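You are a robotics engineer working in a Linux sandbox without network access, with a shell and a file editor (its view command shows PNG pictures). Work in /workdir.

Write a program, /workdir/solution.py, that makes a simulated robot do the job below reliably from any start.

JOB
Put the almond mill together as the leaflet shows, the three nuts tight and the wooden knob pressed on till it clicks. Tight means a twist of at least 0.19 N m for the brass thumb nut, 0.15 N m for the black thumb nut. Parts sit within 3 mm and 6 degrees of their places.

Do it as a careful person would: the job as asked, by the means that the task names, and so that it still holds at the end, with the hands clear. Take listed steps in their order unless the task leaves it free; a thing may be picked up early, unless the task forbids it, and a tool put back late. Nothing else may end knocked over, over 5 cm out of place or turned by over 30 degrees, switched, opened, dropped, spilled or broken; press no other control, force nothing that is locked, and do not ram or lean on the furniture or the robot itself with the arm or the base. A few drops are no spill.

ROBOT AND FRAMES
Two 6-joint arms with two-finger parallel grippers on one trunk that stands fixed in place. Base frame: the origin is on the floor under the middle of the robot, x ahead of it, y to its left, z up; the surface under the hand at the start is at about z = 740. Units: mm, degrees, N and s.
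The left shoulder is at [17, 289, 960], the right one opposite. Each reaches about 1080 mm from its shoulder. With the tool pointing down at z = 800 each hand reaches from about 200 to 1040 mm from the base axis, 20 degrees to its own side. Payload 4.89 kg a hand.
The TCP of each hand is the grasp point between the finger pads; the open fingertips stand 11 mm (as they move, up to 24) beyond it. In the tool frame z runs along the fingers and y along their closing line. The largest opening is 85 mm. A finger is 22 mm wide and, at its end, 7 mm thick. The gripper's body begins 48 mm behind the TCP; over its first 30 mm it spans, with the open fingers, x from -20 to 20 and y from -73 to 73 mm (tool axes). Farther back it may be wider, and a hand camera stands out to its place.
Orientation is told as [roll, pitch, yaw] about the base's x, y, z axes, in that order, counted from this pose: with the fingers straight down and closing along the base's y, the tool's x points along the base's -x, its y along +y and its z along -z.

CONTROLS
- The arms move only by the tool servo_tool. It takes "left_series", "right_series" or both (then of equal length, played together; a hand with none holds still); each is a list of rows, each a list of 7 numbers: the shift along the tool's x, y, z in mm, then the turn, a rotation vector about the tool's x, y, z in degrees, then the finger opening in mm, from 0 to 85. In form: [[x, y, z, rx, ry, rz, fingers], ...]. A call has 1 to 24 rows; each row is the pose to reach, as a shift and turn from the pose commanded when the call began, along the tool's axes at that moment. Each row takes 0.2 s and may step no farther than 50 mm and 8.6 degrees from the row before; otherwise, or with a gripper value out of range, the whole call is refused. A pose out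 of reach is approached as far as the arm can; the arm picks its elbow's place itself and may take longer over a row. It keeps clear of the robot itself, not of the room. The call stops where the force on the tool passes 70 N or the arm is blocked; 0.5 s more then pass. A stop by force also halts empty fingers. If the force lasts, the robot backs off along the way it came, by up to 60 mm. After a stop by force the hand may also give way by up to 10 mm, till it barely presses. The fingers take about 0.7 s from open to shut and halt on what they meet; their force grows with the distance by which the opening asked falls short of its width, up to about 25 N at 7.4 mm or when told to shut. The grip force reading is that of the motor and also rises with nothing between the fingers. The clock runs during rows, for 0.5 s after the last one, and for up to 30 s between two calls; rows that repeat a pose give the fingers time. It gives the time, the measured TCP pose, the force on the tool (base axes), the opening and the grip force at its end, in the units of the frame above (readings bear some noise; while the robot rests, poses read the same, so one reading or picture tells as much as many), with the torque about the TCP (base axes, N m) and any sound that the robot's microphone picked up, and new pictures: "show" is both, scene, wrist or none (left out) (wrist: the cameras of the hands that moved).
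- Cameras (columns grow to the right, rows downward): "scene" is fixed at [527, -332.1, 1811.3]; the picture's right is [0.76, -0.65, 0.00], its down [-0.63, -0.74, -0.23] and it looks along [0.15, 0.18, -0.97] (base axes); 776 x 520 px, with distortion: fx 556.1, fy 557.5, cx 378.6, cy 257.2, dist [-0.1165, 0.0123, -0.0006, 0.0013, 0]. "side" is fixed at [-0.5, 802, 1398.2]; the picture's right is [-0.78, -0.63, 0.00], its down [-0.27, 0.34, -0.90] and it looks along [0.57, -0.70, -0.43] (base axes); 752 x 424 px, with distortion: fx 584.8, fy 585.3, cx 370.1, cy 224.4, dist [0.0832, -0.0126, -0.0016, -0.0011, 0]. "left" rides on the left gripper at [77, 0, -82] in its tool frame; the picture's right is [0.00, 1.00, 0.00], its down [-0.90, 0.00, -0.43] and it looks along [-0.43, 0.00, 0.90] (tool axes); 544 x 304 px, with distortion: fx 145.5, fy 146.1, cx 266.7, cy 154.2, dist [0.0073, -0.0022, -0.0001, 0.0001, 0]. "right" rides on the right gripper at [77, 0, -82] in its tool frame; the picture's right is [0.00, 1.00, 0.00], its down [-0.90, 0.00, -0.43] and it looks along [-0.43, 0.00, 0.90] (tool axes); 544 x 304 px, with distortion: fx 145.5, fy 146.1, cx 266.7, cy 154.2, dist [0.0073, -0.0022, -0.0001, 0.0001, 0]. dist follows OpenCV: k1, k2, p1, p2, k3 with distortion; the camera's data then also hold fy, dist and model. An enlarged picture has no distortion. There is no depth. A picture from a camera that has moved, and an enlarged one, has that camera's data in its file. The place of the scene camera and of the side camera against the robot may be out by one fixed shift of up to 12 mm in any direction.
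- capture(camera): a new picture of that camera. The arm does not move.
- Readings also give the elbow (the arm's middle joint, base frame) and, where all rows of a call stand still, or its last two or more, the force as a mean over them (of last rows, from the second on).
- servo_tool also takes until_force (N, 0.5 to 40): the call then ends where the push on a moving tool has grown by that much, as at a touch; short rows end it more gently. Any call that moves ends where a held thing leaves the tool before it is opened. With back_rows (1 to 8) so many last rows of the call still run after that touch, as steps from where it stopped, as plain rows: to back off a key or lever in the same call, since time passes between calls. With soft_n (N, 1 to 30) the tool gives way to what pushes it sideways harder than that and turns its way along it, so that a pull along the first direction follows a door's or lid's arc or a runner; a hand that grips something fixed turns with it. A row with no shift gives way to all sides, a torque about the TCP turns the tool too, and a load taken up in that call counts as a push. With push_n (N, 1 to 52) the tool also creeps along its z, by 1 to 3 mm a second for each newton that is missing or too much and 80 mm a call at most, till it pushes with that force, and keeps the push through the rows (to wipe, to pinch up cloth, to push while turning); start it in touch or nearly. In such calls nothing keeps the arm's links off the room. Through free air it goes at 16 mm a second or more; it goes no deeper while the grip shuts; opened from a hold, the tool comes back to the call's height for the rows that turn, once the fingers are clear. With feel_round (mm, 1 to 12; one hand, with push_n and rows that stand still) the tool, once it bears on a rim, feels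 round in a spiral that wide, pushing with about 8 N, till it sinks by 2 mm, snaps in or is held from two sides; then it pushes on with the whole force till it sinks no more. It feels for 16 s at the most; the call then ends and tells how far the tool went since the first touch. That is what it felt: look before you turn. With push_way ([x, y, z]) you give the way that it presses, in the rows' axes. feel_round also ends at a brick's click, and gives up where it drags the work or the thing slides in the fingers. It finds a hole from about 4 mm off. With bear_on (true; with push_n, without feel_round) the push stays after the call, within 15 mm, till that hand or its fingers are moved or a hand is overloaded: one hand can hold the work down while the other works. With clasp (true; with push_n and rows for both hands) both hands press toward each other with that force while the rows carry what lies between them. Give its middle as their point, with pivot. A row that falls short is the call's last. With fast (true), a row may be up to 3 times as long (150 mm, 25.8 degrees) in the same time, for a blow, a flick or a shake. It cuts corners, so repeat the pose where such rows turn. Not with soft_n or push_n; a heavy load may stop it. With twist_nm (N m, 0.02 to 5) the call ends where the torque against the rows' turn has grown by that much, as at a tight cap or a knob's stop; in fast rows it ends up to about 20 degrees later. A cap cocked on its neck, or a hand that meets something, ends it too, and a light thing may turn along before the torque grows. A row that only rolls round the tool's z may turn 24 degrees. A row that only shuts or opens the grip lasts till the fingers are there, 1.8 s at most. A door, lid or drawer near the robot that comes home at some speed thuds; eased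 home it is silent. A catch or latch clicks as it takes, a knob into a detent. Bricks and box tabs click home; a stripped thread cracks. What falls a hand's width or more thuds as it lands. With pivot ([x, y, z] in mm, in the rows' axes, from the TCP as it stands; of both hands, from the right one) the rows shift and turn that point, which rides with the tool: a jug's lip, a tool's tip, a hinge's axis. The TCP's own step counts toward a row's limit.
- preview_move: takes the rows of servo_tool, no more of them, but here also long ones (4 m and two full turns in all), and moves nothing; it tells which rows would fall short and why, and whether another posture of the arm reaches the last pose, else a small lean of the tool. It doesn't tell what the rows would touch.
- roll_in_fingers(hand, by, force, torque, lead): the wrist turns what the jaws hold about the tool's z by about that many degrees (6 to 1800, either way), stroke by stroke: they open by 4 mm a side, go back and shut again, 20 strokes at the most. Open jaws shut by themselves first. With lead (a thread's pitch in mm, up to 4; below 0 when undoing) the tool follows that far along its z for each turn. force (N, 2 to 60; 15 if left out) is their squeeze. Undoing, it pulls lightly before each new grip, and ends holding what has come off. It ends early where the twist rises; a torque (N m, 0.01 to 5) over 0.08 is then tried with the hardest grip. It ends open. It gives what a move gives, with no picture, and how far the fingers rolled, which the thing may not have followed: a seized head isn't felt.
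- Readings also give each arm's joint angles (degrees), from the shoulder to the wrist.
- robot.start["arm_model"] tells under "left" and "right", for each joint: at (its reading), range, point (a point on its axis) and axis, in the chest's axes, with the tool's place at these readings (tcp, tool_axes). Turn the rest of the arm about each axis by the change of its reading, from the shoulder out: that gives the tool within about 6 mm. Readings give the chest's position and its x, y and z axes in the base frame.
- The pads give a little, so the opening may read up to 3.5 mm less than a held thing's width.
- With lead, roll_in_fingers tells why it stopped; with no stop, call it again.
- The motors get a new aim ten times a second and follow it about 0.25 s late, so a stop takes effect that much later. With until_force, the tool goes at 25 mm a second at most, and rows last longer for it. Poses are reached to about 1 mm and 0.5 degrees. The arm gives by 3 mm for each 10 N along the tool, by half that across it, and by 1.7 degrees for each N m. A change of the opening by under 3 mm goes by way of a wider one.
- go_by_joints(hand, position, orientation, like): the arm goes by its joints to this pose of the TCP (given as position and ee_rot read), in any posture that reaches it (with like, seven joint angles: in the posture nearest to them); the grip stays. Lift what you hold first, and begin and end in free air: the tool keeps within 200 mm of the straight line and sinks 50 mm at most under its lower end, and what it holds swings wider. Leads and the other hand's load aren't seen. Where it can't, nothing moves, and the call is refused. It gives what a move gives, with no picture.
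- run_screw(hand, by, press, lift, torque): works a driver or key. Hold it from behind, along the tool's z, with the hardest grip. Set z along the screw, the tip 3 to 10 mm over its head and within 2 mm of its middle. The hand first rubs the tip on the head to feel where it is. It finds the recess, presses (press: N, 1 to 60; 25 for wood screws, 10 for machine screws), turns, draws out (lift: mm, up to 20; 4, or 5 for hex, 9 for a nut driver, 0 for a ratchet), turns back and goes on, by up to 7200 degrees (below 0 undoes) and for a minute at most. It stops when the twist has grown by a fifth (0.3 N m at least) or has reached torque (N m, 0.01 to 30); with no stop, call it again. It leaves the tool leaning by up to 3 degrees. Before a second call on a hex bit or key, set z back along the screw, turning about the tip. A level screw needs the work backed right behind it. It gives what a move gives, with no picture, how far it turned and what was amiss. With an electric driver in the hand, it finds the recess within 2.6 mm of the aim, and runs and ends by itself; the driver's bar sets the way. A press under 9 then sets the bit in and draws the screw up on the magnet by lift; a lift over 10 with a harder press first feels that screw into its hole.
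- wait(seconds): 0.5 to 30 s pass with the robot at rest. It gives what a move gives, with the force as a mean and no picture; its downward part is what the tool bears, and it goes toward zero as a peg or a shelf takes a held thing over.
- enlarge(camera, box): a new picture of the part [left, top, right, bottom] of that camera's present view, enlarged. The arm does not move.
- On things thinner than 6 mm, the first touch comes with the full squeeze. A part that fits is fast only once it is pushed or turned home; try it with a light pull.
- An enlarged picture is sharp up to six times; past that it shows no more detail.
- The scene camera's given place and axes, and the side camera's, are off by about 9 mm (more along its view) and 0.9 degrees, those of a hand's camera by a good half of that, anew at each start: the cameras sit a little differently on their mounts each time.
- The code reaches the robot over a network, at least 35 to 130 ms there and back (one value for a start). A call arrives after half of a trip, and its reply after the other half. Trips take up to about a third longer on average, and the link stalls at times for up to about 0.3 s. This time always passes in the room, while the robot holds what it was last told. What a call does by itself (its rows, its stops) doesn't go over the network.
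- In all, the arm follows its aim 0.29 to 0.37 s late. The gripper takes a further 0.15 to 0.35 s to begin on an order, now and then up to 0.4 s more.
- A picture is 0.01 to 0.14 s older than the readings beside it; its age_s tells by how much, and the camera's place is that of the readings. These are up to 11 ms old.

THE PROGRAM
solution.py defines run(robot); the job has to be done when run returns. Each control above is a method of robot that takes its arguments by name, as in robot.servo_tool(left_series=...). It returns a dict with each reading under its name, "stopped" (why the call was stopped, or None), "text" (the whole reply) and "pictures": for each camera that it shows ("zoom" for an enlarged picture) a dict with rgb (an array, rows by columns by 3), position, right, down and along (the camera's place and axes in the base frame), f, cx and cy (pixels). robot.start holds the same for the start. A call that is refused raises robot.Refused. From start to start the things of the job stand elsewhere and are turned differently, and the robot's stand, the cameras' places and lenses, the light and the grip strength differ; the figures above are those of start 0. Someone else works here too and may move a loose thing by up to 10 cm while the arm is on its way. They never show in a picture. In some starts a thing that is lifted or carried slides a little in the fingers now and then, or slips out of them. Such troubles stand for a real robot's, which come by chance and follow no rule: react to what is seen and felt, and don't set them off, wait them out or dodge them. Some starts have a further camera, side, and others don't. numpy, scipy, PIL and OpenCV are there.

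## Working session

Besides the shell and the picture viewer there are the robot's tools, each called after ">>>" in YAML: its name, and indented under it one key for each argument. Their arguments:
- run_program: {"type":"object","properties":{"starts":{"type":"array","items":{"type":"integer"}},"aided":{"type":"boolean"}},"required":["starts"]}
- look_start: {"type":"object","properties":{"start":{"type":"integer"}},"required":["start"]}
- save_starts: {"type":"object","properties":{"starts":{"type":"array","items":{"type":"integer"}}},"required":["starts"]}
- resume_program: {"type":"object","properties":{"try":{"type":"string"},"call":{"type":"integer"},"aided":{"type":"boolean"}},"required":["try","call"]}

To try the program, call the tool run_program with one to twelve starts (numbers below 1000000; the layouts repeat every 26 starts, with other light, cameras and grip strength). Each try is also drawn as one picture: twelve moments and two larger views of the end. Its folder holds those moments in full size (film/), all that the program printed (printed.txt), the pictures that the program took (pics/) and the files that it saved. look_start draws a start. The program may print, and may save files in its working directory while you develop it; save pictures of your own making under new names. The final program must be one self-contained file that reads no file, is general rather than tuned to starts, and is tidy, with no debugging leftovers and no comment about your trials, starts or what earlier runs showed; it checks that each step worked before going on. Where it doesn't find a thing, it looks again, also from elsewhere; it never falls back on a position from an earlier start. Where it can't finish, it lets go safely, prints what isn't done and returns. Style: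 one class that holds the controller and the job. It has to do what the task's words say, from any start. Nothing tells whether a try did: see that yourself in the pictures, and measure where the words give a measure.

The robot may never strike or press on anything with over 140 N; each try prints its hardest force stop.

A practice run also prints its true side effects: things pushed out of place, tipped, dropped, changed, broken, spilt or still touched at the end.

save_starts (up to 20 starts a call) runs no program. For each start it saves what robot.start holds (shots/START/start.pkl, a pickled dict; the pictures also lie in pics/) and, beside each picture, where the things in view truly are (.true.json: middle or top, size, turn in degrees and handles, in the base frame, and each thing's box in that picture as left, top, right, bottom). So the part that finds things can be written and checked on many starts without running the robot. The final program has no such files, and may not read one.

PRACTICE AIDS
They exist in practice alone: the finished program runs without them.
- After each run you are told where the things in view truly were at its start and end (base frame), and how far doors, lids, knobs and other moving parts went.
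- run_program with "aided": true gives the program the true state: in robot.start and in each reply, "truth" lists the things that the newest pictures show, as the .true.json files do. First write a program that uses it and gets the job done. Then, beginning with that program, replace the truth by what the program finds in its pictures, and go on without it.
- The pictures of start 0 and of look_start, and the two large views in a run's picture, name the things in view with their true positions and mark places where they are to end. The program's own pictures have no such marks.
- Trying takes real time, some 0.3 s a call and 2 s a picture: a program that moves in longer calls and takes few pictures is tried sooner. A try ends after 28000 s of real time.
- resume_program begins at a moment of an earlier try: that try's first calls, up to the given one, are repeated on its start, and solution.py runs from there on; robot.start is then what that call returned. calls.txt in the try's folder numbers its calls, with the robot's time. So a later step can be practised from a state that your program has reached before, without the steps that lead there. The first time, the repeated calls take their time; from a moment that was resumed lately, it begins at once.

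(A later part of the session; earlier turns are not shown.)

```bash
cd /workdir/dev; sed -n 331,621p src/e_ctrl.py; cat /tmp/f.txt | tail -8
```

```text
    def move_body(self, at):
        for thing in self.mill():
            thing.pose = at @ thing.seat

    def views_round_body(self, hand):
        target = apply(self.body.pose, [0, 0, 60])
        heading = self.posture(hand, [pointing(target, 0)]).heading[0]
        for turn, least_tilt in ((-110, 0), (-30, 35), (35, 0), (110, 25)):
            for tilt, height in product(range(least_tilt, 50, 10), (175, 215)):
                spot = pointing(target, heading, tilt) @ spin(turn) @ shift(-35, 0, -height)
                if self.gaps(hand, [spot], FULL_OPENING).min() > 10:
                    self.travel(hand, spot, FULL_OPENING)
                    yield self.tool(hand), self.look_at(hand, self.body, 18)
                    break

    def calibrate(self, hand):
        """Finds how the hand's camera sits on its mount, and the body's pose, from views all round the body."""
        def misses(x):
            at = nudged(self.body.pose, [*x[6:9], 0, 0, x[9]]) @ middle
            each = [untwist(inv(at) @ tool @ CAMERA_MOUNT @ twist(x[:6]) @ s @ middle) / [0.2, 0.2, 0.4, 0.2, 0.2, 0.1]
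                    for tool, s in seen]
            return np.concatenate([*each, x[:6] / [5, 5, 8, 0.6, 0.6, 0.6], [(at[2, 3] - 60 - TABLE_HEIGHT) / 0.3]])

        views, middle = list(self.views_round_body(hand)), shift(z=60)
        for rough in (True, False, False):
            seen = []
            for tool, view in views:
                view.camera, at = tool @ self.mount[hand], self.body.pose
                if rough:
                    at = self.fit_on_level(view, self.body, 20, 3).pose
                    shifts = lattice(span(7.5, 1.5), span(7.5, 1.5), span(12, 1.5))
                    at = search(view, self.edges(view, self.body, at), [at], shifts, 1.5)[0]
                fit = refine(view, self.edges(view, self.body, at), partial(in_space, at), [5, 5, 8, 1, 1, 1], (6, 4, 2.5, 2, 2))
                if fit.support > 0.5:
                    seen.append((tool, inv(view.camera) @ fit.pose))
            if len(seen) < 3:
                raise Trouble(f"the {hand} camera does not see the body well")
            found = least_squares(misses, np.zeros(10), loss="soft_l1", f_scale=2)
            self.mount[hand] = CAMERA_MOUNT @ twist(found.x[:6])
            self.move_body(nudged(self.body.pose, [*found.x[6:9], 0, 0, found.x[9]]))
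        if np.sqrt(np.mean(found.fun ** 2)) > 3:
            raise Trouble(f"the {hand} camera's views of the body disagree")
        self.table.pose[2, 3] = self.body.pose[2, 3]
        self.calibrated.append(hand)

    # ------------------------------------------------------------ taking hold

    def grips(self, thing):
        """The ways to hold a thing as it lies, each as the tool's pose in the thing's frame."""
        kind, tip, long = thing.kind, finger_tip(thing.kind.width), thing.kind.grip_x is not None
        places, arounds = [(kind.grip_x or 0, 0)], range(0, 360, 180 if long else 15)
        if thing.cramped and long:
            places += [(kind.form.middle[0] + k * (kind.form.hi - kind.form.lo)[0], 0) for k in span(0.15, 0.075)]
            arounds = lattice(arounds, span(30 * (kind.width < 40), 15)).sum(1)
        if thing.cramped and kind is DRAWER:
            places += [(x, -13) for x, _ in places]
        if thing.cramped and kind is SPINDLE:
            places += [(0, lower) for lower in (13, 26, 39, 52)]
        shifts = lattice(span(10, 1), [0], np.arange(-24, 16, 0.5))
        corners = shifts[:, None] + [[-11, 0, tip], [11, 0, tip]]
        found = []
        for (x, lower), around, tilt in product(places, arounds, range(-165, 181, 15)):
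            band = np.array([[x, 0, z - lower] for z in np.linspace(*kind.band, 9)])
            grip = pointing(band.mean(0), around, tilt) @ shift(z=-tip)
            tool = thing.pose @ grip
            rides_up = long and around % 180 and abs(tilt) % 150 == 15
            if tool[2, 2] > -np.cos(np.radians(MOST_TILT)) or abs(tool[2, 1]) > 0.14 + 0.5 * thing.cramped or rides_up:
                continue
            on_pad = apply(inv(grip), band) - shifts[:, None]
            inset = np.minimum(11 - abs(on_pad[..., 0]), np.minimum(tip - on_pad[..., 2], on_pad[..., 2] - tip + 37))
            cover = np.clip(inset + 0.5, 0, 3.5).mean(1) / 3.5 - 0.004 * length(shifts)
            cover[apply(tool, corners)[..., 2].min(1) < lowest(kind, thing.pose) + 1.3] = 0
            if abs(tilt) <= 90:
                cover[apply(grip, corners)[..., 2].min(1) < kind.floor - lower] = 0
            if cover.max() > 0.15:
                makeshift = thing.cramped * (abs(x - kind.form.middle[0]) / 30 + abs(skew_of(kind, grip)) / 10
                                             + 4 * abs(tool[2, 1]) + abs(lower) / 30)
                found.append(Rec(at=grip @ shift(*shifts[cover.argmax()]),
                                 cost=np.degrees(np.arccos(min(-tool[2, 2], 1))) / 18 + 1 - cover.max() + makeshift))
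        return sorted(found, key=lambda g: g.cost)

    def hover_height(self, thing, tool):
        """How far to raise the tool from its grip for the fingers to be well above the thing."""
        top = apply(thing.pose, thing.kind.form.skin)[:, 2].max()
        return top + 30 - apply(tool, gripper(round(thing.kind.width)).skin)[:, 2].min()

    @staticmethod
    def open_for(thing, grip):
        """The opening with which the fingers come down round the thing."""
        return min(FULL_OPENING, thing.kind.width + (5 if thing.cramped else 12) + 0.9 * abs(skew_of(thing.kind, grip)))

    def pick_cost(self, hand, thing, grip, ignore=()):
        tool = thing.pose @ grip
        if self.posture(hand, [tool]).room.min() < 0:
            return np.inf
        stroke = [shift(*h * way_up(tool)) @ tool for h in np.linspace(0, self.hover_height(thing, tool), 3)]
        return crowding(self.gaps(hand, stroke, self.open_for(thing, grip), ignore=ignore, care=0.4 if thing.cramped else 1))

    def picking(self, thing, ignore=()):
        """The cost of some way to take the thing, infinite if there is none."""
        costs = (self.pick_cost(hand, thing, grip.at, ignore) for grip, hand in product(self.grips(thing), SIDES))
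        return next((cost for cost in costs if cost < np.inf), np.inf)

    def plan(self, thing, goals, place_cost, hands=SIDES):
        """The best hand, grip and goal among those with which the thing can be both taken and placed."""
        best, known = Rec(cost=np.inf), {}
        for grip, hand in product(self.grips(thing), hands):
            if grip.cost + 2.5 > best.cost:
                break
            rolls = self.posture(hand, [self.tool(hand), thing.pose @ grip.at, *(g @ grip.at for g in goals)]).roll
            taking = grip.cost + self.pick_cost(hand, thing, grip.at) + abs(rolls[1] - rolls[0]) / 300
            taking += length(thing.pose[:2, 3] - self.tool(hand)[:2, 3]) / 1500
            for goal, roll in zip(goals, rolls[2:]) if taking < best.cost else ():
                key = hand, *np.rint((goal @ grip.at)[:3] * [20, 20, 20, 0.5]).ravel()
                if key not in known:
                    known[key] = place_cost(hand, goal, grip.at)
                cost = taking + known[key] + abs(roll - rolls[1]) / 300
                if cost < best.cost:
                    best = Rec(cost=cost, hand=hand, grip=grip.at, goal=goal)
        return best if best.cost < np.inf else None

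    def lowering_cost(self, thing, lift, upright=False):
        """A place_cost for bringing the thing straight down from lift mm above its goal."""
        def cost(hand, goal, grip):
            tool = goal @ grip
            if tool[2, 2] > -np.cos(np.radians(3 if upright else LEVEL_TILT if thing.kind is SPINDLE else MOST_TILT)):
                return np.inf
            if self.posture(hand, [tool]).room.min() < 0:
                return np.inf
            stroke = [raised(tool, h) for h in np.linspace(0, lift, int(lift / 30) + 2)]
            return crowding(self.gaps(hand, stroke, release_opening(thing.kind.width), ignore=[thing]))
        return cost

    def take(self, thing, plan):
        """Looks at the thing from just above, grips it and lifts it. False if it lies otherwise than planned for."""
        hand, kind = plan.hand, thing.kind
        self.park(self.other(hand))
        planned = thing.pose @ plan.grip
        back = self.hover_height(thing, planned) * way_up(planned)
        self.travel(hand, shift(*back) @ planned, self.open_for(thing, plan.grip))
        self.find_loose(hand, thing)
        moved = abs(untwist(inv(planned) @ thing.pose @ plan.grip)).max()
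        if moved > 9 or self.pick_cost(hand, thing, plan.grip) == np.inf:
            return False
        tool, pivot = thing.pose @ plan.grip, shift(apply(plan.grip, [0, 0, finger_tip(kind.width)])[0])
        thing.pose = thing.pose @ pivot @ spin(skew_of(kind, plan.grip)) @ inv(pivot)
        self.close_on(hand, thing, tool, back, kind.width)
        return self.lift(hand)

    def lift(self, hand):
        """Lifts what the fingers have shut on. If they only slide up along it, they let it go again: then False."""
        thing, tool = self.load[hand], self.tool(hand)
        ground = lowest(thing.kind, thing.pose)
        self.line(hand, raised(tool, 35), 15)
        self.exits[hand] = []
        self.check_hold(hand)
        rise = lowest(thing.kind, thing.pose) - ground
        if rise < 13:
            self.touch(hand, tool, 4, 3)
            self.let_go(hand, 50)
            thing.pose, thing.rough = raised(thing.pose, ground - lowest(thing.kind, thing.pose)), True
        elif rise < 26:
            self.line(hand, raised(self.tool(hand), 35 - rise))
        return rise >= 13

    def close_on(self, hand, thing, tool, back, width):
        """Comes up to the tool pose from back, and shuts the fingers on the thing where it is this wide."""
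        opening = self.opening[hand]
        self.line(hand, shift(*back - 25 * unit(back)) @ tool)
        met = self.touch(hand, tool, 8)
        if not met:
            self.set_fingers(hand, 0)
        if met or not -4.5 < self.width(hand) - width < 2.5:
            self.set_fingers(hand, opening)
            self.line(hand, shift(*back) @ tool)
            raise Trouble(f"the fingers did not get hold of the {thing.kind.name}")
        off = untwist(inv(self.tool(hand)) @ tool) * [1, 0, 1, 0, 1, 0]
        thing.held, thing.gripped, self.load[hand] = twist(off) @ inv(tool) @ thing.pose, width, thing

    def find_loose(self, hand, thing):
        """Looks closely at where a loose part lies, and which way round."""
        kind, reach = thing.kind, 17 if thing.rough else 12
        view = self.look_at(hand, thing, reach + 2, RIB_BLUR if kind is CONE else KNURL_BLUR)
        fit = self.fit_on_level(view, thing, reach, 0 if looks_round(kind, thing.pose) else 8)
        if fit.support < (0.92 if thing.rough else 0.65):
            guesses = self.guess_rests(view, thing, max(reach, 0.4 * kind.form.radius))
            others = [self.fit_on_level(view, thing, 2, 0 if looks_round(kind, at) else 8, at) for at in guesses]
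            fit = surer(fit, others, 1.08, 0.55)
            if leans(kind, fit.pose):
                fit = surer(fit, self.fit_leaning(view, thing, [fit.pose, *guesses]), 1.0, 0.5)
            elif fit.support < 0.65:
                fit = surer(fit, self.fit_leaning(view, thing, [fit.pose, *guesses]), 1.4, 0.68)
        if kind.leanings:
            end_for_end = turned(kind, fit.pose, 180)
            fit = surer(fit, [self.fit_on_level(view, thing, 0.5 * kind.form.radius, 6, end_for_end)], 1.08, 0.55)
        if fit.support < 0.5:
            if thing.sighted is not None:
                self.misses.append((kind, thing.sighted[:3, 3]))
            raise Trouble(f"the {kind.name} is not where it was")
        self.confirm(thing, fit.pose)

    def guess_rests(self, view, thing, reach):
        """The likeliest poses for each way in which the part could lie near where it was thought to be."""
        kind, guesses = thing.kind, []
        spot = [*apply(thing.pose, kind.form.middle)[:2], lowest(kind, thing.pose)]
        for rest in kind.rests + kind.leanings * leans(kind, thing.pose):
            turns = span(0 if looks_round(kind, rest) else 5, np.degrees(1.5 / kind.form.radius))
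            each = [search(view, self.edges(view, thing, at), [turned(kind, at, a) for a in turns], level_shifts(reach, 1.2), 1.2)
                    for at in (lying(kind, rest, spot, yaw) for yaw in headings(kind, rest, 15))]
            guesses += sorted(each, key=lambda guess: -guess[1])[:3]
        return [at for at, _ in sorted(guesses, key=lambda guess: -guess[1])[:12]]

    def fit_leaning(self, view, thing, guesses):
        """Fits of a part that leans on something, found by tipping the guesses further and further."""
        def tipped(at, angle, axis):
            at = turned(kind, at, angle, axis)
            ray = apply(at, kind.form.middle) - view.camera[:3, 3]
            at = shift(*ray * (ground - lowest(kind, at)) / ray[2]) @ at
            return search(view, self.edges(view, thing, at), [at], level_shifts(4 + kind.form.radius / 12, 1.2), 1.2)

        kind, ground = thing.kind, lowest(thing.kind, thing.pose)
        beam = [tipped(at, 0, UP) for at in guesses]
        for angle in (14, 14, 14, 7, 7, 3.5, 2):
            tried = beam + [tipped(at, a, axis) for at, _ in beam for a in (angle, -angle) for axis in np.eye(3)]
            beam = []
            for at, score in sorted(tried, key=lambda guess: -guess[1]):
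                if len(beam) < 5 and all(unlike(kind, at, other) > angle / 2 for other, _ in beam):
                    beam.append((at, score))
        return [refine(view, self.edges(view, thing, at), partial(nudged, at), [2, 2, 1.5, 3, 3, 3], (4, 3, 2.5, 2, 2))
                for at, _ in beam]

    def fit_in_pads(self, hand, view, at, doubt=False):
        """The fit of the load at this pose or, where that is clearly better, slid or tipped a little from it.

        In doubt, a long part's other fit need only be slightly better.
        """
        def in_pads(start, x):
            return tool @ twist([*x[:3], x[5], x[3], 0]) @ inv(tool) @ start @ spin(x[4])

        def slid(turns, sigma):
            tipped = [in_pads(at, [0, 0, 0, *t]) for t in turns]
            shifts = lattice(span(7, 0.7), [0], span(9, 0.7)) @ tool[:3, :3].T
            return match(view, edges, tipped, shifts, 0.7, in_pads, [1.5, 0.2, 1.5, 3, skew, sigma])

        thing, tool = self.load[hand], self.tool(hand)
        long = thing.kind.grip_x is not None
        edges, skew = self.edges(view, thing, at), 3 if thing.kind.turns == 90 else 1 if long else 0.2
        fit = refine(view, edges, partial(in_pads, at), [1, 0.1, 0.3, 0.7, skew, 0.1])
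        wider = slid(lattice(span(14, 2), span(1.5 * long, 1.5), [0]), 0.2)
        if max(fit.support, wider.support) < 0.6:
            askew = slid(lattice(span(10, 2.5), [0], span(8, 2)), 2)
            wider = askew if askew.support > wider.support + 0.15 else wider
        self.log("  hold", thing.kind.name, untwist(inv(tool) @ fit.pose @ inv(thing.held)), round(fit.support, 2), untwist(inv(tool) @ wider.pose @ inv(thing.held)), round(wider.support, 2), self.true_hold(hand))  # DEV
        lead = 0.13 if not long else 0.01 if doubt else 0.06
        return wider if wider.support > max(0.42, fit.support + lead) else fit

    def guess_holds(self, hand, view):
        """The likeliest poses of a load that has slid or swung a long way between the pads."""
        def swung(at, angle):
            return pivot @ pose(pitch=angle) @ inv(pivot) @ at

        thing, tool, guesses = self.load[hand], self.tool(hand), []
        pivot = tool @ shift(z=finger_tip(thing.gripped) - 10)
        shifts = lattice(span(12, 1.2), [0], span(6, 1.2)) @ tool[:3, :3].T
        for depth, angle in lattice(np.arange(0, min(45, 1.2 * thing.kind.form.radius), 12), span(60, 20)):
            at = swung(shift(*depth * tool[:3, 2]) @ thing.pose, angle)
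            turns = [swung(at, a) for a in span(10, np.degrees(1.5 / thing.kind.form.radius))]
            guesses.append(search(view, self.edges(view, thing, at), turns, shifts, 1.2))
        return [at for at, _ in sorted(guesses, key=lambda guess: -guess[1])[:4]]

    def check_hold(self, hand, least=0.3, doubt=False):
        """Looks at how the load sits between the pads, and follows it if it has slid."""
        thing = self.load[hand]
        fit = self.fit_in_pads(hand, self.look_at(hand, thing, 10, KNURL_BLUR), thing.pose, doubt)
        if fit.support < 0.62 or self.width(hand) < thing.gripped - 2.5 and fit.support < 0.75:
            view = self.look_at(hand, thing, 35, KNURL_BLUR)
            near = self.fit_in_pads(hand, view, thing.pose)
            far = surer(near, [self.fit_in_pads(hand, view, at) for at in self.guess_holds(hand, view)], 1.25, 0.55)
            fit = fit if far is near else far
        if length(untwist(inv(self.tool(hand)) @ fit.pose @ inv(thing.held))) > 3: self.say("  slid", thing.kind.name, self.n, untwist(inv(self.tool(hand)) @ fit.pose @ inv(thing.held)), round(fit.support, 2))  # DEV
        thing.pose, thing.held = fit.pose, inv(self.tool(hand)) @ fit.pose
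        if fit.support < least:
            raise Trouble(f"the {thing.kind.name} does not sit well in the fingers")

    def let_go(self, hand, lift):
        thing, self.load[hand] = self.load[hand], None
        thing.held = None
        self.set_fingers(hand, release_opening(thing.gripped))
        if lift:
            self.line(hand, raised(self.tool(hand), lift), 30)

The mill is put together.
calls 354 clock 485
84s draw:l0 cone:l0 body:r0 draw:r0 draw:r0 bush:l0 spin:l0 cone:l45 ring:l45 hopp:r30 brid:r15 nut:r15 nut:l0 nut:r30 nut:r0 bush:l0 coll:r0 cran:r0 nut:r0 cran:l67 knob:r15 [2, 2, 4, 2, 1, 1, 2, 1, 1, 0, 2, 1, 1, 1]
== 0
survey ['mill body'] []
The mill is put together.
calls 332 clock 431
73s hopp:r0 draw:r0 draw:r15 bush:l0 spin:l0 cone:l45 ring:l45 hopp:r30 brid:r0 nut:r0 nut:r30 nut:l0 bush:l0 coll:r0 cran:r0 nut:r0 nut:l0 cran:r67 knob:r0 [1, 3, 3, 1, 1, 1, 1, 1, 1, 1, 0, 1, 0, 0]
```

```bash
cd /workdir/dev; cat src/f_find.py
```

```text
    # ------------------------------------------------------------ finding things

    def chart_bench(self, camera):
        """A map of the bench from the scene camera or a hand's, with the robot's arms struck out."""
        size, views = self.lens[camera].size, []
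        eye = self.tool(camera) @ self.mount[camera] if camera in SIDES else None
        for corner in lattice(*(np.linspace(0, side * (1 - TILE), 3) for side in size)):
            reply = self.call("enlarge", camera=camera, box=[*corner.tolist(), *(corner + TILE * size).tolist()])
            views.append(make_view(reply["pictures"]["zoom"], eye))
        chart = make_map(views, self.table_height())
        mark_wood(chart)
        self.strike_arms(chart, 6)
        return chart

    def strike_arms(self, chart, rim):
        for hand in SIDES:
            strike_out(chart, gripper(round(self.width(hand))), self.tool(hand), rim)
            arm = self.posture(hand, [self.tool(hand)])
            for ball, radius in zip(arm.balls[0], arm.radii):
                if ball[2] + 2 * radius < chart.camera[2, 3]:
                    strike_out(chart, Rec(solids=[cylinder(radius, -radius, radius)]), shift(*ball), rim)

    def missing(self):
        """The kinds of the kit whose place is not known."""
        kinds = list(KIT)
        for thing in self.things:
            kinds.pop([kind is thing.kind for kind in kinds].index(True))
        return kinds

    def on_bench(self, kind):
        return [t for t in self.things if t.kind is kind and t.seat is None]

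    def mill(self):
        return [t for t in self.things if t.seat is not None]

    def corrected(self, form, at):
        """A pose by the scene camera, less that camera's error, which changes evenly over the bench."""
        if not self.scene_errors:
            return at
        places, errors = np.array(self.scene_errors).transpose(1, 0, 2)
        terms = np.c_[np.ones(len(places)), (places - apply(at, form.middle))[:, :2] / 125]
        fit = np.vstack([errors[0], np.zeros((2, 3))])
        for _ in range(6):
            weighed = terms.T / (1 + (length(errors - terms @ fit) / 3) ** 2)
            fit = np.linalg.solve(weighed @ terms + np.diag([0, 1, 1]), weighed @ errors)
        return shift(*-fit[0]) @ at

    def sight(self, thing):
        """Takes the thing's pose as one that the scene camera gave."""
        thing.sighted, thing.pose = thing.pose, self.corrected(thing.kind.form, thing.pose)
        return thing

    def confirm(self, thing, at):
        """Takes a thing's pose from a close look, and learns from it how far off the scene camera is there."""
        if thing.sighted is not None:
            seen, true = (apply(p, thing.kind.form.middle) for p in (thing.sighted, at))
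            self.scene_errors.append((seen, (seen - true) * [1, 1, 0]))
        thing.pose, thing.sighted, thing.rough = at, None, False
        for other in [*self.room, *self.strangers, *self.things]:
            if other.sighted is not None:
                other.pose = self.corrected(other.kind.form, other.sighted)

    def survey(self):
        """Finds the room, the mill and every loose part with the scene camera."""
        for hand in SIDES:
            self.park(hand)
        chart = self.chart_bench("scene")
        if not self.room:
            walls = [fixture([box(0, 500, -2000, 2000, 0, 1500)], wall_pose(chart, heading), 12) for heading in (0, -90)]
            self.room = [self.sight(thing) for thing in [make_thing(LEAFLET, find_leaflet(chart), 10), *walls]]
            self.front_edge = wall_pose(chart, 180)
        for thing in [self.room[0], *self.foreign]:
            strike_out(chart, thing.kind.form, thing.sighted, 8)
        self.things = [t for t in self.mill() if t is self.body or t.stage < self.stage]
        carried = [(t.kind.form, t.seat) for t in self.things if t is not self.body]
        found = find_parts(chart, self.missing() + [BODY] * bool(self.body), carried + self.placing, self.misses)
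        self.things += [self.sight(make_thing(s.kind, s.pose)) for s in found if s.kind is not BODY]
        sighted = next((s.pose for s in found if s.kind is BODY), None)
        covers = [(form, sighted @ seat) for form, seat in carried if sighted is not None]
        self.hints = [make_thing(s.kind, s.pose) for s in self.found_on_tops(chart, found, covers)]
        if sighted is None and self.body:
            for thing in self.mill():
                strike_out(chart, thing.kind.form, thing.pose, 45)
        self.strike_arms(chart, 45)
        self.strangers = self.foreign + [self.sight(fixture([solid], at, 3)) for solid, at in strangers(chart)]
        if len(found) == len(KIT) and not self.foreign:
            self.foreign = [t for t in self.strangers if t.kind.form.hi[2] < 100]
        self.say("survey", [k.name for k in self.missing()], [(t.pose[:2, 3].round(), t.kind.form.hi.round()) for t in self.strangers if t.pose[1, 3] < 330])  # DEV
        self.locate_mill(sighted)

    def found_on_tops(self, chart, known, covers):
        """Sightings of missing parts that lie on the body or the block or lean on it, the surest first."""
        wanted, found = [kind for kind in self.missing() if not among(kind, (BODY, BLOCK))], []
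        for (base, top), thing in product(TOPS, known):
            if thing.kind is base and wanted:
                piece = top_of(chart, base, top, thing.pose, covers + [(t.kind.form, t.pose) for t in known if t is not thing])
                found += [grounded(piece, s, base, thing.pose) for s in find_parts(piece, wanted, (), self.misses, LEAST_WORTH / 3)]
        return sorted(found, key=lambda s: -s.worth)

    def locate_mill(self, sighted):
        """Finds the body exactly, unless the scene camera shows it where it is known to be."""
        if self.body is None:
            self.body = self.search_for(BODY)[0] if sighted is None else make_thing(BODY, sighted)
            self.body.seat, self.body.margin = shift(), 0.7
            self.things = [self.body, *(t for t in self.things if t is not self.body)]
        elif sighted is not None:
            off = untwist(inv(self.body.pose) @ self.corrected(BODY.form, sighted))
            if length(off[:2]) < 4 and abs(wrap(off[5], 180)) < 2.5 and len(self.calibrated) == len(SIDES):
                return
        if sighted is not None:
            self.move_body(self.corrected(BODY.form, sighted))
        self.find_body()
        for hand in SIDES:
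            if hand not in self.calibrated:
                self.calibrate(hand)
                self.park(hand)
        if sighted is not None:
            self.body.sighted = sighted
            self.confirm(self.body, self.body.pose)

    def vantage(self, target, heights):
        """A hand, and a pose clear of everything, from which its camera looks down on the target from one of the heights."""
        def cost(choice):
            hand, tool = choice
            return (crowding(self.gaps(hand, [tool], FULL_OPENING) - 25) + length((tool - self.tool(hand))[:3, 3]) / 200
                    + length((tool @ CAMERA_MOUNT)[:2, 3] - target[:2]) / 50 + tool[2, 3] / 50)

        places = lattice(target[0] - np.array([0, 60, 120, 200, 300]), [target[1], 0.75 * target[1]],
                         self.table_height() + np.array(heights))
        choices = [(hand, pointing(place, yaw)) for hand, place, yaw in product(SIDES, places, (0, 180))]
        return cheapest(choices, cost, "no place to look from")

    def find_body(self):
        """Looks from well above at where the body stands, and which way round."""
        body, rough = self.body, self.body.pose
        hand, tool = self.vantage(rough[:3, 3], [320])
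        self.park(self.other(hand))
        self.travel(hand, tool, FULL_OPENING)
        view = self.look_at(hand, body, 50)
        fits = []
        for at in (rough, rough @ spin(180)):
            self.move_body(at)
            fits.append(self.fit_on_level(view, body, 45, 4))
        fit = fits[int(fits[1].support > fits[0].support + 0.04)]
        self.move_body(fit.pose)
        if fit.support < 0.4:
            raise Trouble("the mill body is not where it was")
        if not self.scene_errors:
            body.sighted = rough
            self.confirm(body, fit.pose)
        if self.calibrated:
            self.travel(hand, raised(tool, -40))
            self.find_mill(hand)
        self.park(hand)

    def inspect(self, thing):
        """Goes to look at a loose part from above. False if no hand can get there."""
        points = apply(thing.pose, thing.kind.form.skin)
        try:
            hand, tool = self.vantage(points.mean(0), points[:, 2].max() - self.table_height() + np.array([90, 140, 200]))
        except Trouble:
            return False
        self.park(self.other(hand))
        self.travel(hand, tool, FULL_OPENING)
        self.find_loose(hand, thing)
        return True

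    def look_over(self, point):
        """Brings an empty hand to where its camera sees this point of the mill closely, and returns the hand."""
        def cost(choice):
            hand, turn, tool = choice
            return (crowding(self.gaps(hand, [tool], 40) - 10) + abs(turn) / 90 + length(tool[:3, 3] - point) / 40
                    + length((tool - self.tool(hand))[:3, 3]) / 400)

        front = bearing(self.body.pose[:3, 1])
        choices = [(hand, turn, pointing(point, front + turn, tilt) @ shift(z=-distance)) for hand in SIDES
                   for turn in (0, 40, -40, 180) for tilt in (0, 20) for distance in (65, 100, 150)]
        hand, _, tool = cheapest(choices, cost, "no place to look at the mill from")
        self.park(self.other(hand))
        self.travel(hand, tool, 40)
        self.find_mill(hand)
        return hand

    def support_needed(self, view, kind, at):
        """The support that a part at this pose needs: well over that of the mill's edges which it would hide."""
        edges = self.mill_edges(view)
        behind = hidden(view, apply(self.body.pose, edges.points), [(kind.form, at, -1.0)])
        edges = Rec(points=edges.points[behind], tangents=edges.tangents[behind])
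        bare = refine(view, edges, partial(on_plane, self.body.pose), [0.4, 0.4, 0.1, 0.1])
        return max(bare.support + 0.25, 0.4 if bare.count > 25 else 0.55)

    def fit_on_way(self, view, thing, seat, reach, back):
        """The fit of a part on its seat or, where that is clearly better, up to reach mm before it."""
        def best(depths, play):
            shifts = np.vstack([level_shifts(1.4, 0.7) + d * way for d in span(play, 0.7)])
            poses = [shift(*depth * way) @ self.body.pose @ seat @ spin(turn) for depth, turn in product(depths, turns)]
            return max((match(view, self.edges(view, thing, at), [at], shifts, 0.7, in_space, [1, 1, 0.5, 3, 3, 4])
                        for at in poses), key=lambda fit: fit.support)

        way, turns = self.body.pose[:3, :3] @ back, range(0, 90, 15 if thing.kind.turns == 90 else 90)
        seated, short = best([0], 0), best(np.arange(5, reach + 5, 10), 5)
        return short if short.support > seated.support + 0.06 else seated

    def left_on_mill(self, kind, seat, reach, back=UP):
        """A part that was lost sight of and has come to rest on its seat or up to reach mm before it, or None."""
        self.placing = [(kind.form, seat)]
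        if not among(kind, self.missing()):
            return None
        thing = make_thing(kind, self.body.pose @ seat, 1.0)
        stretch = np.vstack([apply(shift(*d * back) @ seat, kind.form.skin) for d in (0, reach)])
        hand = self.look_over(apply(self.body.pose, (stretch.min(0) + stretch.max(0)) / 2))
        view = self.look(hand, apply(self.body.pose, stretch), 8, 1.3 * KNURL_BLUR)
        fit = self.fit_on_way(view, thing, seat, reach, back)
        self.say("  left on mill", kind.name, untwist(inv(thing.pose) @ fit.pose), round(fit.support, 2), fit.count, self.support_needed(view, kind, fit.pose))  # DEV
        if fit.support < self.support_needed(view, kind, fit.pose):
            return None
        thing.pose = fit.pose
        self.things.append(thing)
        return thing

    def search_for(self, kind):
        """Looks over the bench with the hands' cameras, from place after place, until a part of this kind shows."""
        self.things += [self.sight(t) for t in self.hints if t.kind is kind][:1]
        self.hints = []
        for place in LOOKOUTS:
            if self.on_bench(kind):
                break
            hand, tool = self.vantage(np.array(place), [360])
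            self.park(self.other(hand))
            self.travel(hand, tool, FULL_OPENING)
            chart = self.chart_bench(hand)
            for thing in [self.room[0], *self.things]:
                strike_out(chart, thing.kind.form, thing.pose, 8)
            for thing in self.foreign:
                strike_out(chart, thing.kind.form, thing.pose, 15)
            for sighting in chain(find_parts(chart, self.missing()), self.found_on_tops(chart, list(self.things), [])):
                self.things.append(make_thing(sighting.kind, sighting.pose))
                middle = apply(sighting.pose, sighting.kind.form.middle)
                self.strangers = [t for t in self.strangers if gap(t.kind.form.solids[0], apply(inv(t.pose), middle)) > 10]
        if not self.on_bench(kind):
            self.foreign = []
            raise Trouble(f"no {kind.name} is in sight")
        return self.on_bench(kind)
```

```bash
cd /workdir/dev; sed -n 1,400p src/g_job.py
```

```text
    # ------------------------------------------------------------ bringing parts

    def movable(self):
        return [t for t in self.things if t.seat is None and not among(t.kind, (BLOCK, SPINDLE))]

    def blockers(self, cost, keep):
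        """As few loose parts as must go for cost(things to ignore) to be finite. None if that would not help."""
        blockers = [t for t in self.movable() if t is not keep]
        if cost(blockers) == np.inf:
            return None
        for thing in sorted(blockers, key=lambda t: -t.kind.form.radius):
            rest = [t for t in blockers if t is not thing]
            blockers = rest if cost(rest) < np.inf else blockers
        return blockers

    def stuck(self, thing):
        """Whether not even a makeshift grip can get at the thing."""
        thing.cramped = thing.cramped or self.picking(thing) == np.inf
        return self.picking(thing) == np.inf

    def free_up(self, thing):
        """Sets aside the parts that keep the fingers from the thing or, if there are none, the thing itself."""
        if thing.rough and self.picking(thing) == np.inf and self.inspect(thing):
            return
        blockers = self.blockers(partial(self.picking, thing), thing)
        if blockers is None or any(map(self.stuck, blockers)):
            thing.cramped = True
            blockers = self.blockers(partial(self.picking, thing), thing)
        for other in blockers or ():
            self.set_aside(other)
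        if thing.cramped or not blockers:
            self.set_aside(thing, looks=1)

    def fetch(self, thing, goals, place_cost, hands=SIDES, lane=None):
        """Takes the thing in a grip that suits one of the goals, making room or setting it down elsewhere if need be.

        lane(things to ignore) is the cost of a way to the goal that loose parts may block.
        """
        for _ in range(12):
            plan = self.plan(thing, goals, place_cost, hands)
            in_the_way = not plan and lane and self.blockers(lane, thing)
            if in_the_way:
                self.set_aside(in_the_way[0])
            elif not plan:
                self.free_up(thing)
            elif self.take(thing, plan):
                return plan
        raise Trouble(f"no way to take the {thing.kind.name}")

    def room_at(self, points, ignore):
        """How far each point is from the nearest thing."""
        return np.min([gap(solid, apply(inv(thing.pose), points)) for thing in [*self.room, *self.strangers, *self.things]
                       if not among(thing, ignore) for solid in thing.kind.form.solids], axis=0)

    def from_edge(self, points):
        return -apply(inv(self.front_edge), points)[..., 0]

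    def free_spots(self, thing):
        """A few places on the bench with room all round, best in the reach of both hands, the best first."""
        spots = lattice(np.arange(380, 860, 25), np.arange(-450, 260, 25), [self.table_height() + 4])
        reserved = [gap(BODY_AND_LANE, apply(inv(at), spots)) for at in [self.body.pose, *self.track]]
        room = np.min([self.room_at(spots, [thing]), self.from_edge(spots) - 30, *reserved], axis=0) - thing.kind.form.radius
        away = length((spots - apply(thing.pose, thing.kind.form.middle))[:, :2])
        cost = away / 8 + length(spots[:, :2] - [560, -40]) / 8 - np.minimum(room, 80) + 100 * (away < 40)
        for hand in SIDES:
            cost += 60 * (self.posture(hand, [shift(*spot + 70 * UP) @ DOWN for spot in spots]).reach < 3)
        chosen = []
        for k in np.argsort(cost):
            if room[k] > 15 and len(chosen) < 4 and all(length(spots[k] - spot) > 90 for spot in chosen):
                chosen.append(spots[k] - [0, 0, 4])
        return chosen

    @staticmethod
    def resting(kind, rest, spot):
        """The poses in which a part can lie on the spot in this way."""
        return [lying(kind, rest, spot, yaw) @ spin(a) for yaw in range(0, 360, 30)
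                for a in range(0, 360, 15 if kind.grip_x is None and not stands(rest) else 360)]

    def set_aside(self, thing, looks=4):
        """Moves a part to a free spot, as near to upright as one grip can bring it.

        It stays where it is if this many close looks all find it otherwise than planned for.
        """
        def plan_for(rest, spot):
            goals = [at for at in self.resting(thing.kind, rest, spot)
                     if stands(at) or all(at[:3, 2] @ old[:3, 2] < 0.8 for old in [*thing.tried, thing.pose])]
            return self.plan(thing, goals, self.lowering_cost(thing, 50))

        if self.stuck(thing) and thing.rough:
            self.inspect(thing)
        for _ in range(looks):
            plan = next(filter(None, starmap(plan_for, product(thing.kind.rests, self.free_spots(thing)))), None)
            if plan is None:
                return self.shove(thing)
            if self.take(thing, plan):
                thing.tried.append(thing.pose)
                return self.put_down(plan.hand, plan.goal)

    def shove(self, thing):
        """Pushes a part that no grip can get at out into the open, with the shut fingers."""
        def cost(choice):
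            hand, way, turn = choice
            swept, tool = np.vstack([points + k * way for k in (0.25, 0.5, 0.75, 1)]), behind(way, turn)
            if self.room_at(swept, [thing]).min() < min(room - 2.5, 4) or self.from_edge(swept).min() < 30:
                return np.inf
            return (crowding(self.gaps(hand, [raised(tool, h) for h in (0, 30, 60, 100)], 0, care=0.4))
                    + crowding(self.gaps(hand, [shift(*k * way) @ tool for k in span(0.5, 0.25) + 0.5], 0, ignore=[thing], care=0.4))
                    + max(0.0, 45 - self.room_at(points + way, [thing]).min()) / 4 + length(way) / 50)

        def behind(way, turn):
            back = np.min((points - middle) @ unit(way)) - 18
            return pointing([*(middle + back * unit(way))[:2], points[:, 2].min() + 2.5 + finger_tip(0)], bearing(way) + turn)

        points, middle = apply(thing.pose, thing.kind.form.skin), apply(thing.pose, thing.kind.form.middle)
        room, along = self.room_at(points, [thing]).min(), bearing(thing.pose[:3, 2 * (thing.kind.grip_x is None)])
        ways = [spin(along + a)[:3, 0] * d for a in range(0, 360, 90 if thing.kind.leanings else 45) for d in (60, 110, 170)]
        hand, way, turn = cheapest(product(SIDES, ways, range(0, 360, 90)), cost, f"no way to move the {thing.kind.name}")
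        self.park(self.other(hand))
        self.travel(hand, raised(behind(way, turn), 100), 0)
        if self.touch(hand, behind(way, turn), 5) or self.touch(hand, shift(*way) @ self.tool(hand), 6):
            self.exits[hand] = [self.tool(hand)[:3, 3] + 100 * UP]
            raise Trouble(f"the {thing.kind.name} does not slide")
        self.line(hand, shift(*-8 * unit(way)) @ self.tool(hand))
        self.line(hand, raised(self.tool(hand), 100))
        self.exits[hand] = []
        thing.pose, thing.cramped, thing.rough = shift(*way - 8 * unit(way)) @ thing.pose, False, True

    def put_back(self, hand):
        """Sets what the hand holds down on a free spot, aslant if the grip allows nothing better."""
        def cost(goal):
            askew = abs(self.holding(hand, goal)[2, 1])
            return lowering(hand, goal, inv(thing.held)) + length(untwist(inv(thing.pose) @ goal)[3:]) / 60 + 5 * askew

        thing = self.load[hand]
        lowering = self.lowering_cost(thing, 50)
        for rest, spot in product(thing.kind.rests + thing.kind.leanings, self.free_spots(thing)):
            goal = min(self.resting(thing.kind, rest, spot), key=cost)
            if cost(goal) < np.inf:
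                return self.put_down(hand, goal)
        raise Trouble(f"no place to set the {thing.kind.name} down")

    def holding(self, hand, at):
        """The tool pose that holds the load at this pose."""
        return at @ inv(self.load[hand].held)

    def put_down(self, hand, goal):
        self.travel(hand, self.holding(hand, raised(goal, 45)))
        self.check_hold(hand, least=0)
        if not self.touch(hand, self.holding(hand, raised(goal, 8)), 6):
            self.touch(hand, self.holding(hand, raised(goal, -2)), 4, 3)
        thing = self.load[hand]
        self.let_go(hand, 50)
        thing.pose, thing.cramped, thing.rough = goal, False, True

    def loose(self, kind):
        """The loose part of this kind that is easiest to bring to the body."""
        found = self.on_bench(kind) or self.search_for(kind)
        return min(found, key=lambda t: (len(found) > 1 and self.picking(t) == np.inf,
                                         length((t.pose - self.body.pose)[:3, 3]) - 1000 * t.pose[2, 2]))

    def built(self, kind):
        return next(t for t in self.things if t.kind is kind and t.seat is not None)

    def hold_over(self, hand, seat, lift):
        """Carries the load to lift mm over its seat and takes fresh bearings there."""
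        self.travel(hand, self.holding(hand, raised(self.body.pose @ seat, lift)))
        self.find_mill(hand)
        self.check_hold(hand)
        self.tare(hand)

    def bring(self, kind, seat, lift, upright=False):
        """Fetches a part and holds it over its seat. Returns the hand and the seat, turned as it suits."""
        thing = self.loose(kind)
        rolled = kind is SPINDLE and not stands(thing.pose)
        goals = [self.body.pose @ seat @ spin(a) for a in range(0, 360, 15 if rolled else kind.turns or 15)]
        plan = self.fetch(thing, goals, self.lowering_cost(thing, lift, upright))
        seat = inv(self.body.pose) @ plan.goal
        self.hold_over(plan.hand, seat, lift)
        return plan.hand, seat

    # ------------------------------------------------------------ feeling parts into place

    def tare(self, hand):
        self.call("wait", seconds=0.5)
        self.free_force[hand] = self.force(hand)

    def aim(self, hand, goal, point=(0, 0, 0), back=UP):
        """Brings a point of the tool to its place, as exactly as the joints resolve across the way back."""
        self.line(hand, shift(*3 * back) @ goal)
        for k in range(4):
            miss = apply(goal, point) - apply(self.tool(hand), point)
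            if k and length(np.cross(miss, back)) < 0.3:
                break
            self.line(hand, shift(*miss + 2 * (k % 2) * back) @ self.tool(hand))

    def probe(self, hand, step):
        """Moves the tool by so little that it cannot press hard, and returns the push that it then meets."""
        goal = shift(*step) @ self.tool(hand)
        self.play(hand, self.between(hand, [self.tool(hand), goal], 3) + [goal] * 2)
        return (self.free_force[hand] - self.force(hand)) @ unit(step)

    def to_go(self, hand, at, back=UP):
        """How far the load still is from this pose, along the way back."""
        return (self.load[hand].pose - at)[:3, 3] @ back

    def advance(self, hand, at, short, back=UP):
        """Moves the load straight on until it is short mm from this pose."""
        for _ in range(4):
            way = self.to_go(hand, at, back) - short
            if way < 2 or not self.touch(hand, shift(*-way * back) @ self.tool(hand), 6):
                return
            if (self.force(hand) - self.free_force[hand]) @ back > 5:
                break
        raise Trouble(f"the {self.load[hand].kind.name} met something")

    def feel_past(self, hand, at, catch, turns=(), back=UP):
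        """Eases the load past a rim that lies catch mm before its place, and returns that place as it was felt."""
        thing = self.load[hand]
        across = unit(np.cross(back, [0.6, 0.8, 0] if back[2] else UP))
        ring = [np.cos(a) * across + np.sin(a) * np.cross(back, across) for a in np.radians([0, 180, 60, 240, 120, 300])]
        tries = [np.zeros(6), *([0, 0, 0, 0, 0, a] for a in turns), *([*r * d, 0, 0, 0] for r in (0.9, 1.8) for d in ring)]
        self.advance(hand, at, catch + 6, back)
        steers, catches = 3, 0
        while tries:
            change = tries.pop(0)
            tried = nudged(at, change)
            self.aim(hand, self.holding(hand, shift(*(catch + 2.5) * back) @ tried), thing.held[:3, 3], back)
            step = self.to_go(hand, at, back) - catch + 1.6
            for _ in range(4):
                if self.probe(hand, -step * back) > 4.2:
                    break
                if self.to_go(hand, at, back) < catch - 2.8:
                    return tried
                step = 2.0
            sideways = np.cross(back, np.cross(self.force(hand) - self.free_force[hand], back))
            self.say("  caught", thing.kind.name, self.n, catch, np.array(change, float), round(self.to_go(hand, at, back), 1), self.force(hand) - self.free_force[hand], self.true_off(thing, at))  # DEV
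            if steers and length(sideways) > 1.5:
                steers -= 1
                tries.insert(0, np.add(change, [*unit(sideways), 0, 0, 0]))
            catches += 1
            self.line(hand, shift(*7 * back) @ self.tool(hand))
            self.check_hold(hand, doubt=catches % 3 == 0)
        raise Trouble(f"the {thing.kind.name} does not go on")

    def press_home(self, hand, at, back=UP, push=2.0):
        """Takes the load the last of the way and makes sure that it bears on its seat with this push."""
        self.advance(hand, at, 3, back)
        step = self.to_go(hand, at, back) + 1.0
        for _ in range(2 + round(push / 2)):
            if self.probe(hand, -step * back) > push:
                break
            step = 1.4
        if not -2 - push / 2 < self.to_go(hand, at, back) < 2:
            raise Trouble(f"the {self.load[hand].kind.name} does not reach its seat")

    def settle(self, thing, seat):
        """Counts the thing as part of the mill, at this pose on the body."""
        thing.seat, thing.pose, thing.margin = seat, self.body.pose @ seat, 1.0
        thing.stage = thing.stage or self.stage

    def check_seated(self, hand, thing):
        """Looks whether the part is in its place, and notes how the spindle's squares are turned."""
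        def fit_turned(angle):
            at = self.fit_on_level(view, thing, 3, 6 * (kind.turns == 90), thing.pose @ spin(angle)).pose
            sigma = [1, 1, 1, 1, 1, 2 * bool(kind.turns)]
            return refine(view, self.edges(view, thing, at), partial(in_space, at), sigma, (6, 4, 2.5, 2))

        kind = thing.kind
        view = self.look_at(hand, thing, 8, 1.5 * KNURL_BLUR)
        fit = max(map(fit_turned, range(0, 90, 10 if kind is SPINDLE else 90)), key=lambda fit: fit.support)
        off = untwist(inv(thing.pose) @ fit.pose)
        self.say("  seen", kind.name, off, round(fit.support, 2), fit.count, self.true_off(thing, thing.pose))  # DEV
        if fit.support < 0.3 or abs(off[2]) > 2.5:
            raise Trouble(f"the {kind.name} is not in its place")
        if kind is SPINDLE:
            self.settle(thing, thing.seat @ spin(off[5]))

    def lower_onto(self, kind, seat, entry, catches, turns=()):
        """Lowers a part onto its seat. It is clear entry mm above that, and could catch at the heights given."""
        hand, seat = self.bring(kind, seat, entry + 25)
        thing, at = self.load[hand], self.body.pose @ seat
        self.line(hand, self.holding(hand, raised(at, entry + 6)))
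        for catch in catches:
            at = self.feel_past(hand, at, catch, turns if catch == catches[-1] else ())
        self.press_home(hand, at)
        self.let_go(hand, entry + 35)
        self.settle(thing, seat @ spin(untwist(inv(self.body.pose @ seat) @ at)[5]))
        return hand, thing

    def stack(self, kind, seat, entry, catches, turns=()):
        thing = self.left_on_mill(kind, seat, entry)
        off = thing and untwist(inv(self.body.pose @ seat) @ thing.pose)
        if thing and abs(off[2]) < 2:
            self.settle(thing, seat @ spin(off[5]))
        else:
            self.check_seated(*self.lower_onto(kind, seat, entry, catches, turns))

    # ------------------------------------------------------------ the drawer

    def drawer_cost(self, drawer, ignore=()):
        """A place_cost for bringing the drawer down before its slot and sliding it half in."""
        def cost(hand, goal, grip):
            stroke = [goal @ shift(x, 0, z) @ grip for x, z in ((-91, 60), (-91, 30), (-91, 2), (-65, 2), (-36, 2))]
            if self.posture(hand, stroke).room.min() < 0:
                return np.inf
            load = Rec(kind=DRAWER, held=inv(grip))
            return (crowding(self.gaps(hand, stroke, release_opening(DRAWER.width), ignore=[drawer, *ignore]))
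                    + crowding(self.gaps(hand, stroke, DRAWER.width, load, ignore=[drawer, self.body, *ignore]))
                    + 1.5 * (grip[0, 0] < 0))
        return cost

    def slide_mill(self, suits):
        """Slides the body away from what stands before its slot, to where suits(things to ignore) is finite."""
        def way_cost(way):
            swept = np.vstack([footprint + k * way for k in np.linspace(0.2, 1, 5)])
            if self.room_at(swept, [body, *self.movable()]).min() < 5 or self.from_edge(swept).min() < 40:
                return np.inf
            self.move_body(shift(*way - 15 * unit(way)) @ start)
            least = suits(self.movable())
            self.move_body(start)
            return least + length(way) / 30

        def grip_cost(choice):
            hand, tool = choice
            stroke = [shift(*k * way + h * UP) @ tool for k in (0, 0.5, 1) for h in (0, 60, 130)]
            return (crowding(self.gaps(hand, stroke, FULL_OPENING, ignore=[body]))
                    + self.pick_cost(hand, body, inv(start) @ tool))

        body, start = self.body, self.body.pose
        footprint = apply(start, lattice(span(85, 17), span(60, 15), [3]))
        ways = [(start @ spin(a))[:3, 1] * d for a in (0, 30, -30) for d in range(40, 220, 20)]
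        way = cheapest(ways, way_cost, "no place for the mill with room before its slot")
        self.track = [shift(*k * way) @ start for k in (0.5, 1)]
        for thing in self.movable():
            points = apply(thing.pose, thing.kind.form.skin)
            if min(cdist(footprint + k * way, points).min() for k in (0.5, 1)) < 22:
                self.set_aside(thing)
        self.track = []
        socket = apply(start, [0, 0, BODY.floor + finger_tip(BODY.width)])
        tools = [pointing(socket, bearing(way) + a) for a in (90, -90, 65, -65, 115, -115)]
        hand, tool = cheapest(product(SIDES, tools), grip_cost, "no way to take hold of the mill body")
        self.park(self.other(hand))
        self.travel(hand, raised(tool, 130), self.open_for(body, inv(start) @ tool))
        self.find_mill(hand)
        self.close_on(hand, body, body.pose @ inv(start) @ tool, 130 * UP, BODY.width)
        self.touch(hand, shift(*way) @ self.tool(hand), 35)
        self.exits[hand] = [self.tool(hand)[:3, 3] + 130 * UP]
        self.let_go(hand, 130)
        self.move_body(pose([*body.pose[:2, 3], start[2, 3]], bearing(start[:3, 0])))
        self.find_body()

    def take_drawer(self):
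        """Clears the lane before the slot and picks the drawer up. Returns the hand."""
        def lane(ignore):
            home, sliding = self.body.pose @ DRAWER_SEAT, self.drawer_cost(drawer, ignore)
            return min(sliding(hand, home, grip.at) for hand in SIDES for grip in grips)

        drawer, grips = self.loose(DRAWER), self.grips(make_thing(DRAWER, self.body.pose @ DRAWER_SEAT))[:6]
        if self.blockers(lane, drawer) is None:
            self.slide_mill(lane)
        return self.fetch(drawer, [self.body.pose @ DRAWER_SEAT], self.drawer_cost(drawer), lane=lane).hand

    def slide_drawer_in(self):
        hand = self.take_drawer()
        drawer = self.load[hand]
        self.hold_over(hand, DRAWER_SEAT @ shift(-91), 60)
        at = self.body.pose @ DRAWER_SEAT @ shift(z=3.1)
        back = -at[:3, 0]
        self.line(hand, self.holding(hand, at @ shift(-91, 0, 45)))
        self.advance(hand, at @ shift(-91), 0)
        self.exits[hand].insert(0, self.tool(hand)[:3, 3])
        at = self.feel_past(hand, at, 83.3, back=back)
        self.advance(hand, at, 36, back)
        self.probe(hand, -2 * UP)
        self.let_go(hand, 55)
        self.exits[hand] = []
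        self.settle(drawer, DRAWER_SEAT @ shift(-36))

    def find_drawer(self, hand):
        """Looks at how far the drawer stands out of its slot."""
        drawer = self.built(DRAWER)
        self.find_mill(hand)
        view, at = self.look_at(hand, drawer, 8), drawer.pose
        fit = match(view, self.edges(view, drawer, at), [at], span(8, 0.5)[:, None] * at[:3, 0], 0.5,
                    in_space, [2, 0.7, 0.5, 0.3, 1, 1])
        if fit.support < 0.4:
            raise Trouble("the flour drawer is not in its slot")
        self.settle(drawer, inv(self.body.pose) @ fit.pose)
        self.say("  drawer", untwist(inv(DRAWER_SEAT) @ drawer.seat), fit.support)  # DEV
        return -(inv(DRAWER_SEAT) @ drawer.seat)[0, 3]

    def shut_drawer(self):
        """Takes the drawer by its knob and eases it home."""
        def cost(choice):
            hand, grip = choice
            stroke = [drawer.pose @ shift(z=45) @ grip, drawer.pose @ grip, self.body.pose @ DRAWER_SEAT @ grip]
            return (crowding(self.gaps(hand, stroke, 30, ignore=[drawer])) + 3 * (1 + grip[2, 2])
                    + length((stroke[0] - self.tool(hand))[:3, 3]) / 300 + 0.5 * (grip[0, 0] > 0))

        drawer = self.built(DRAWER)
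```

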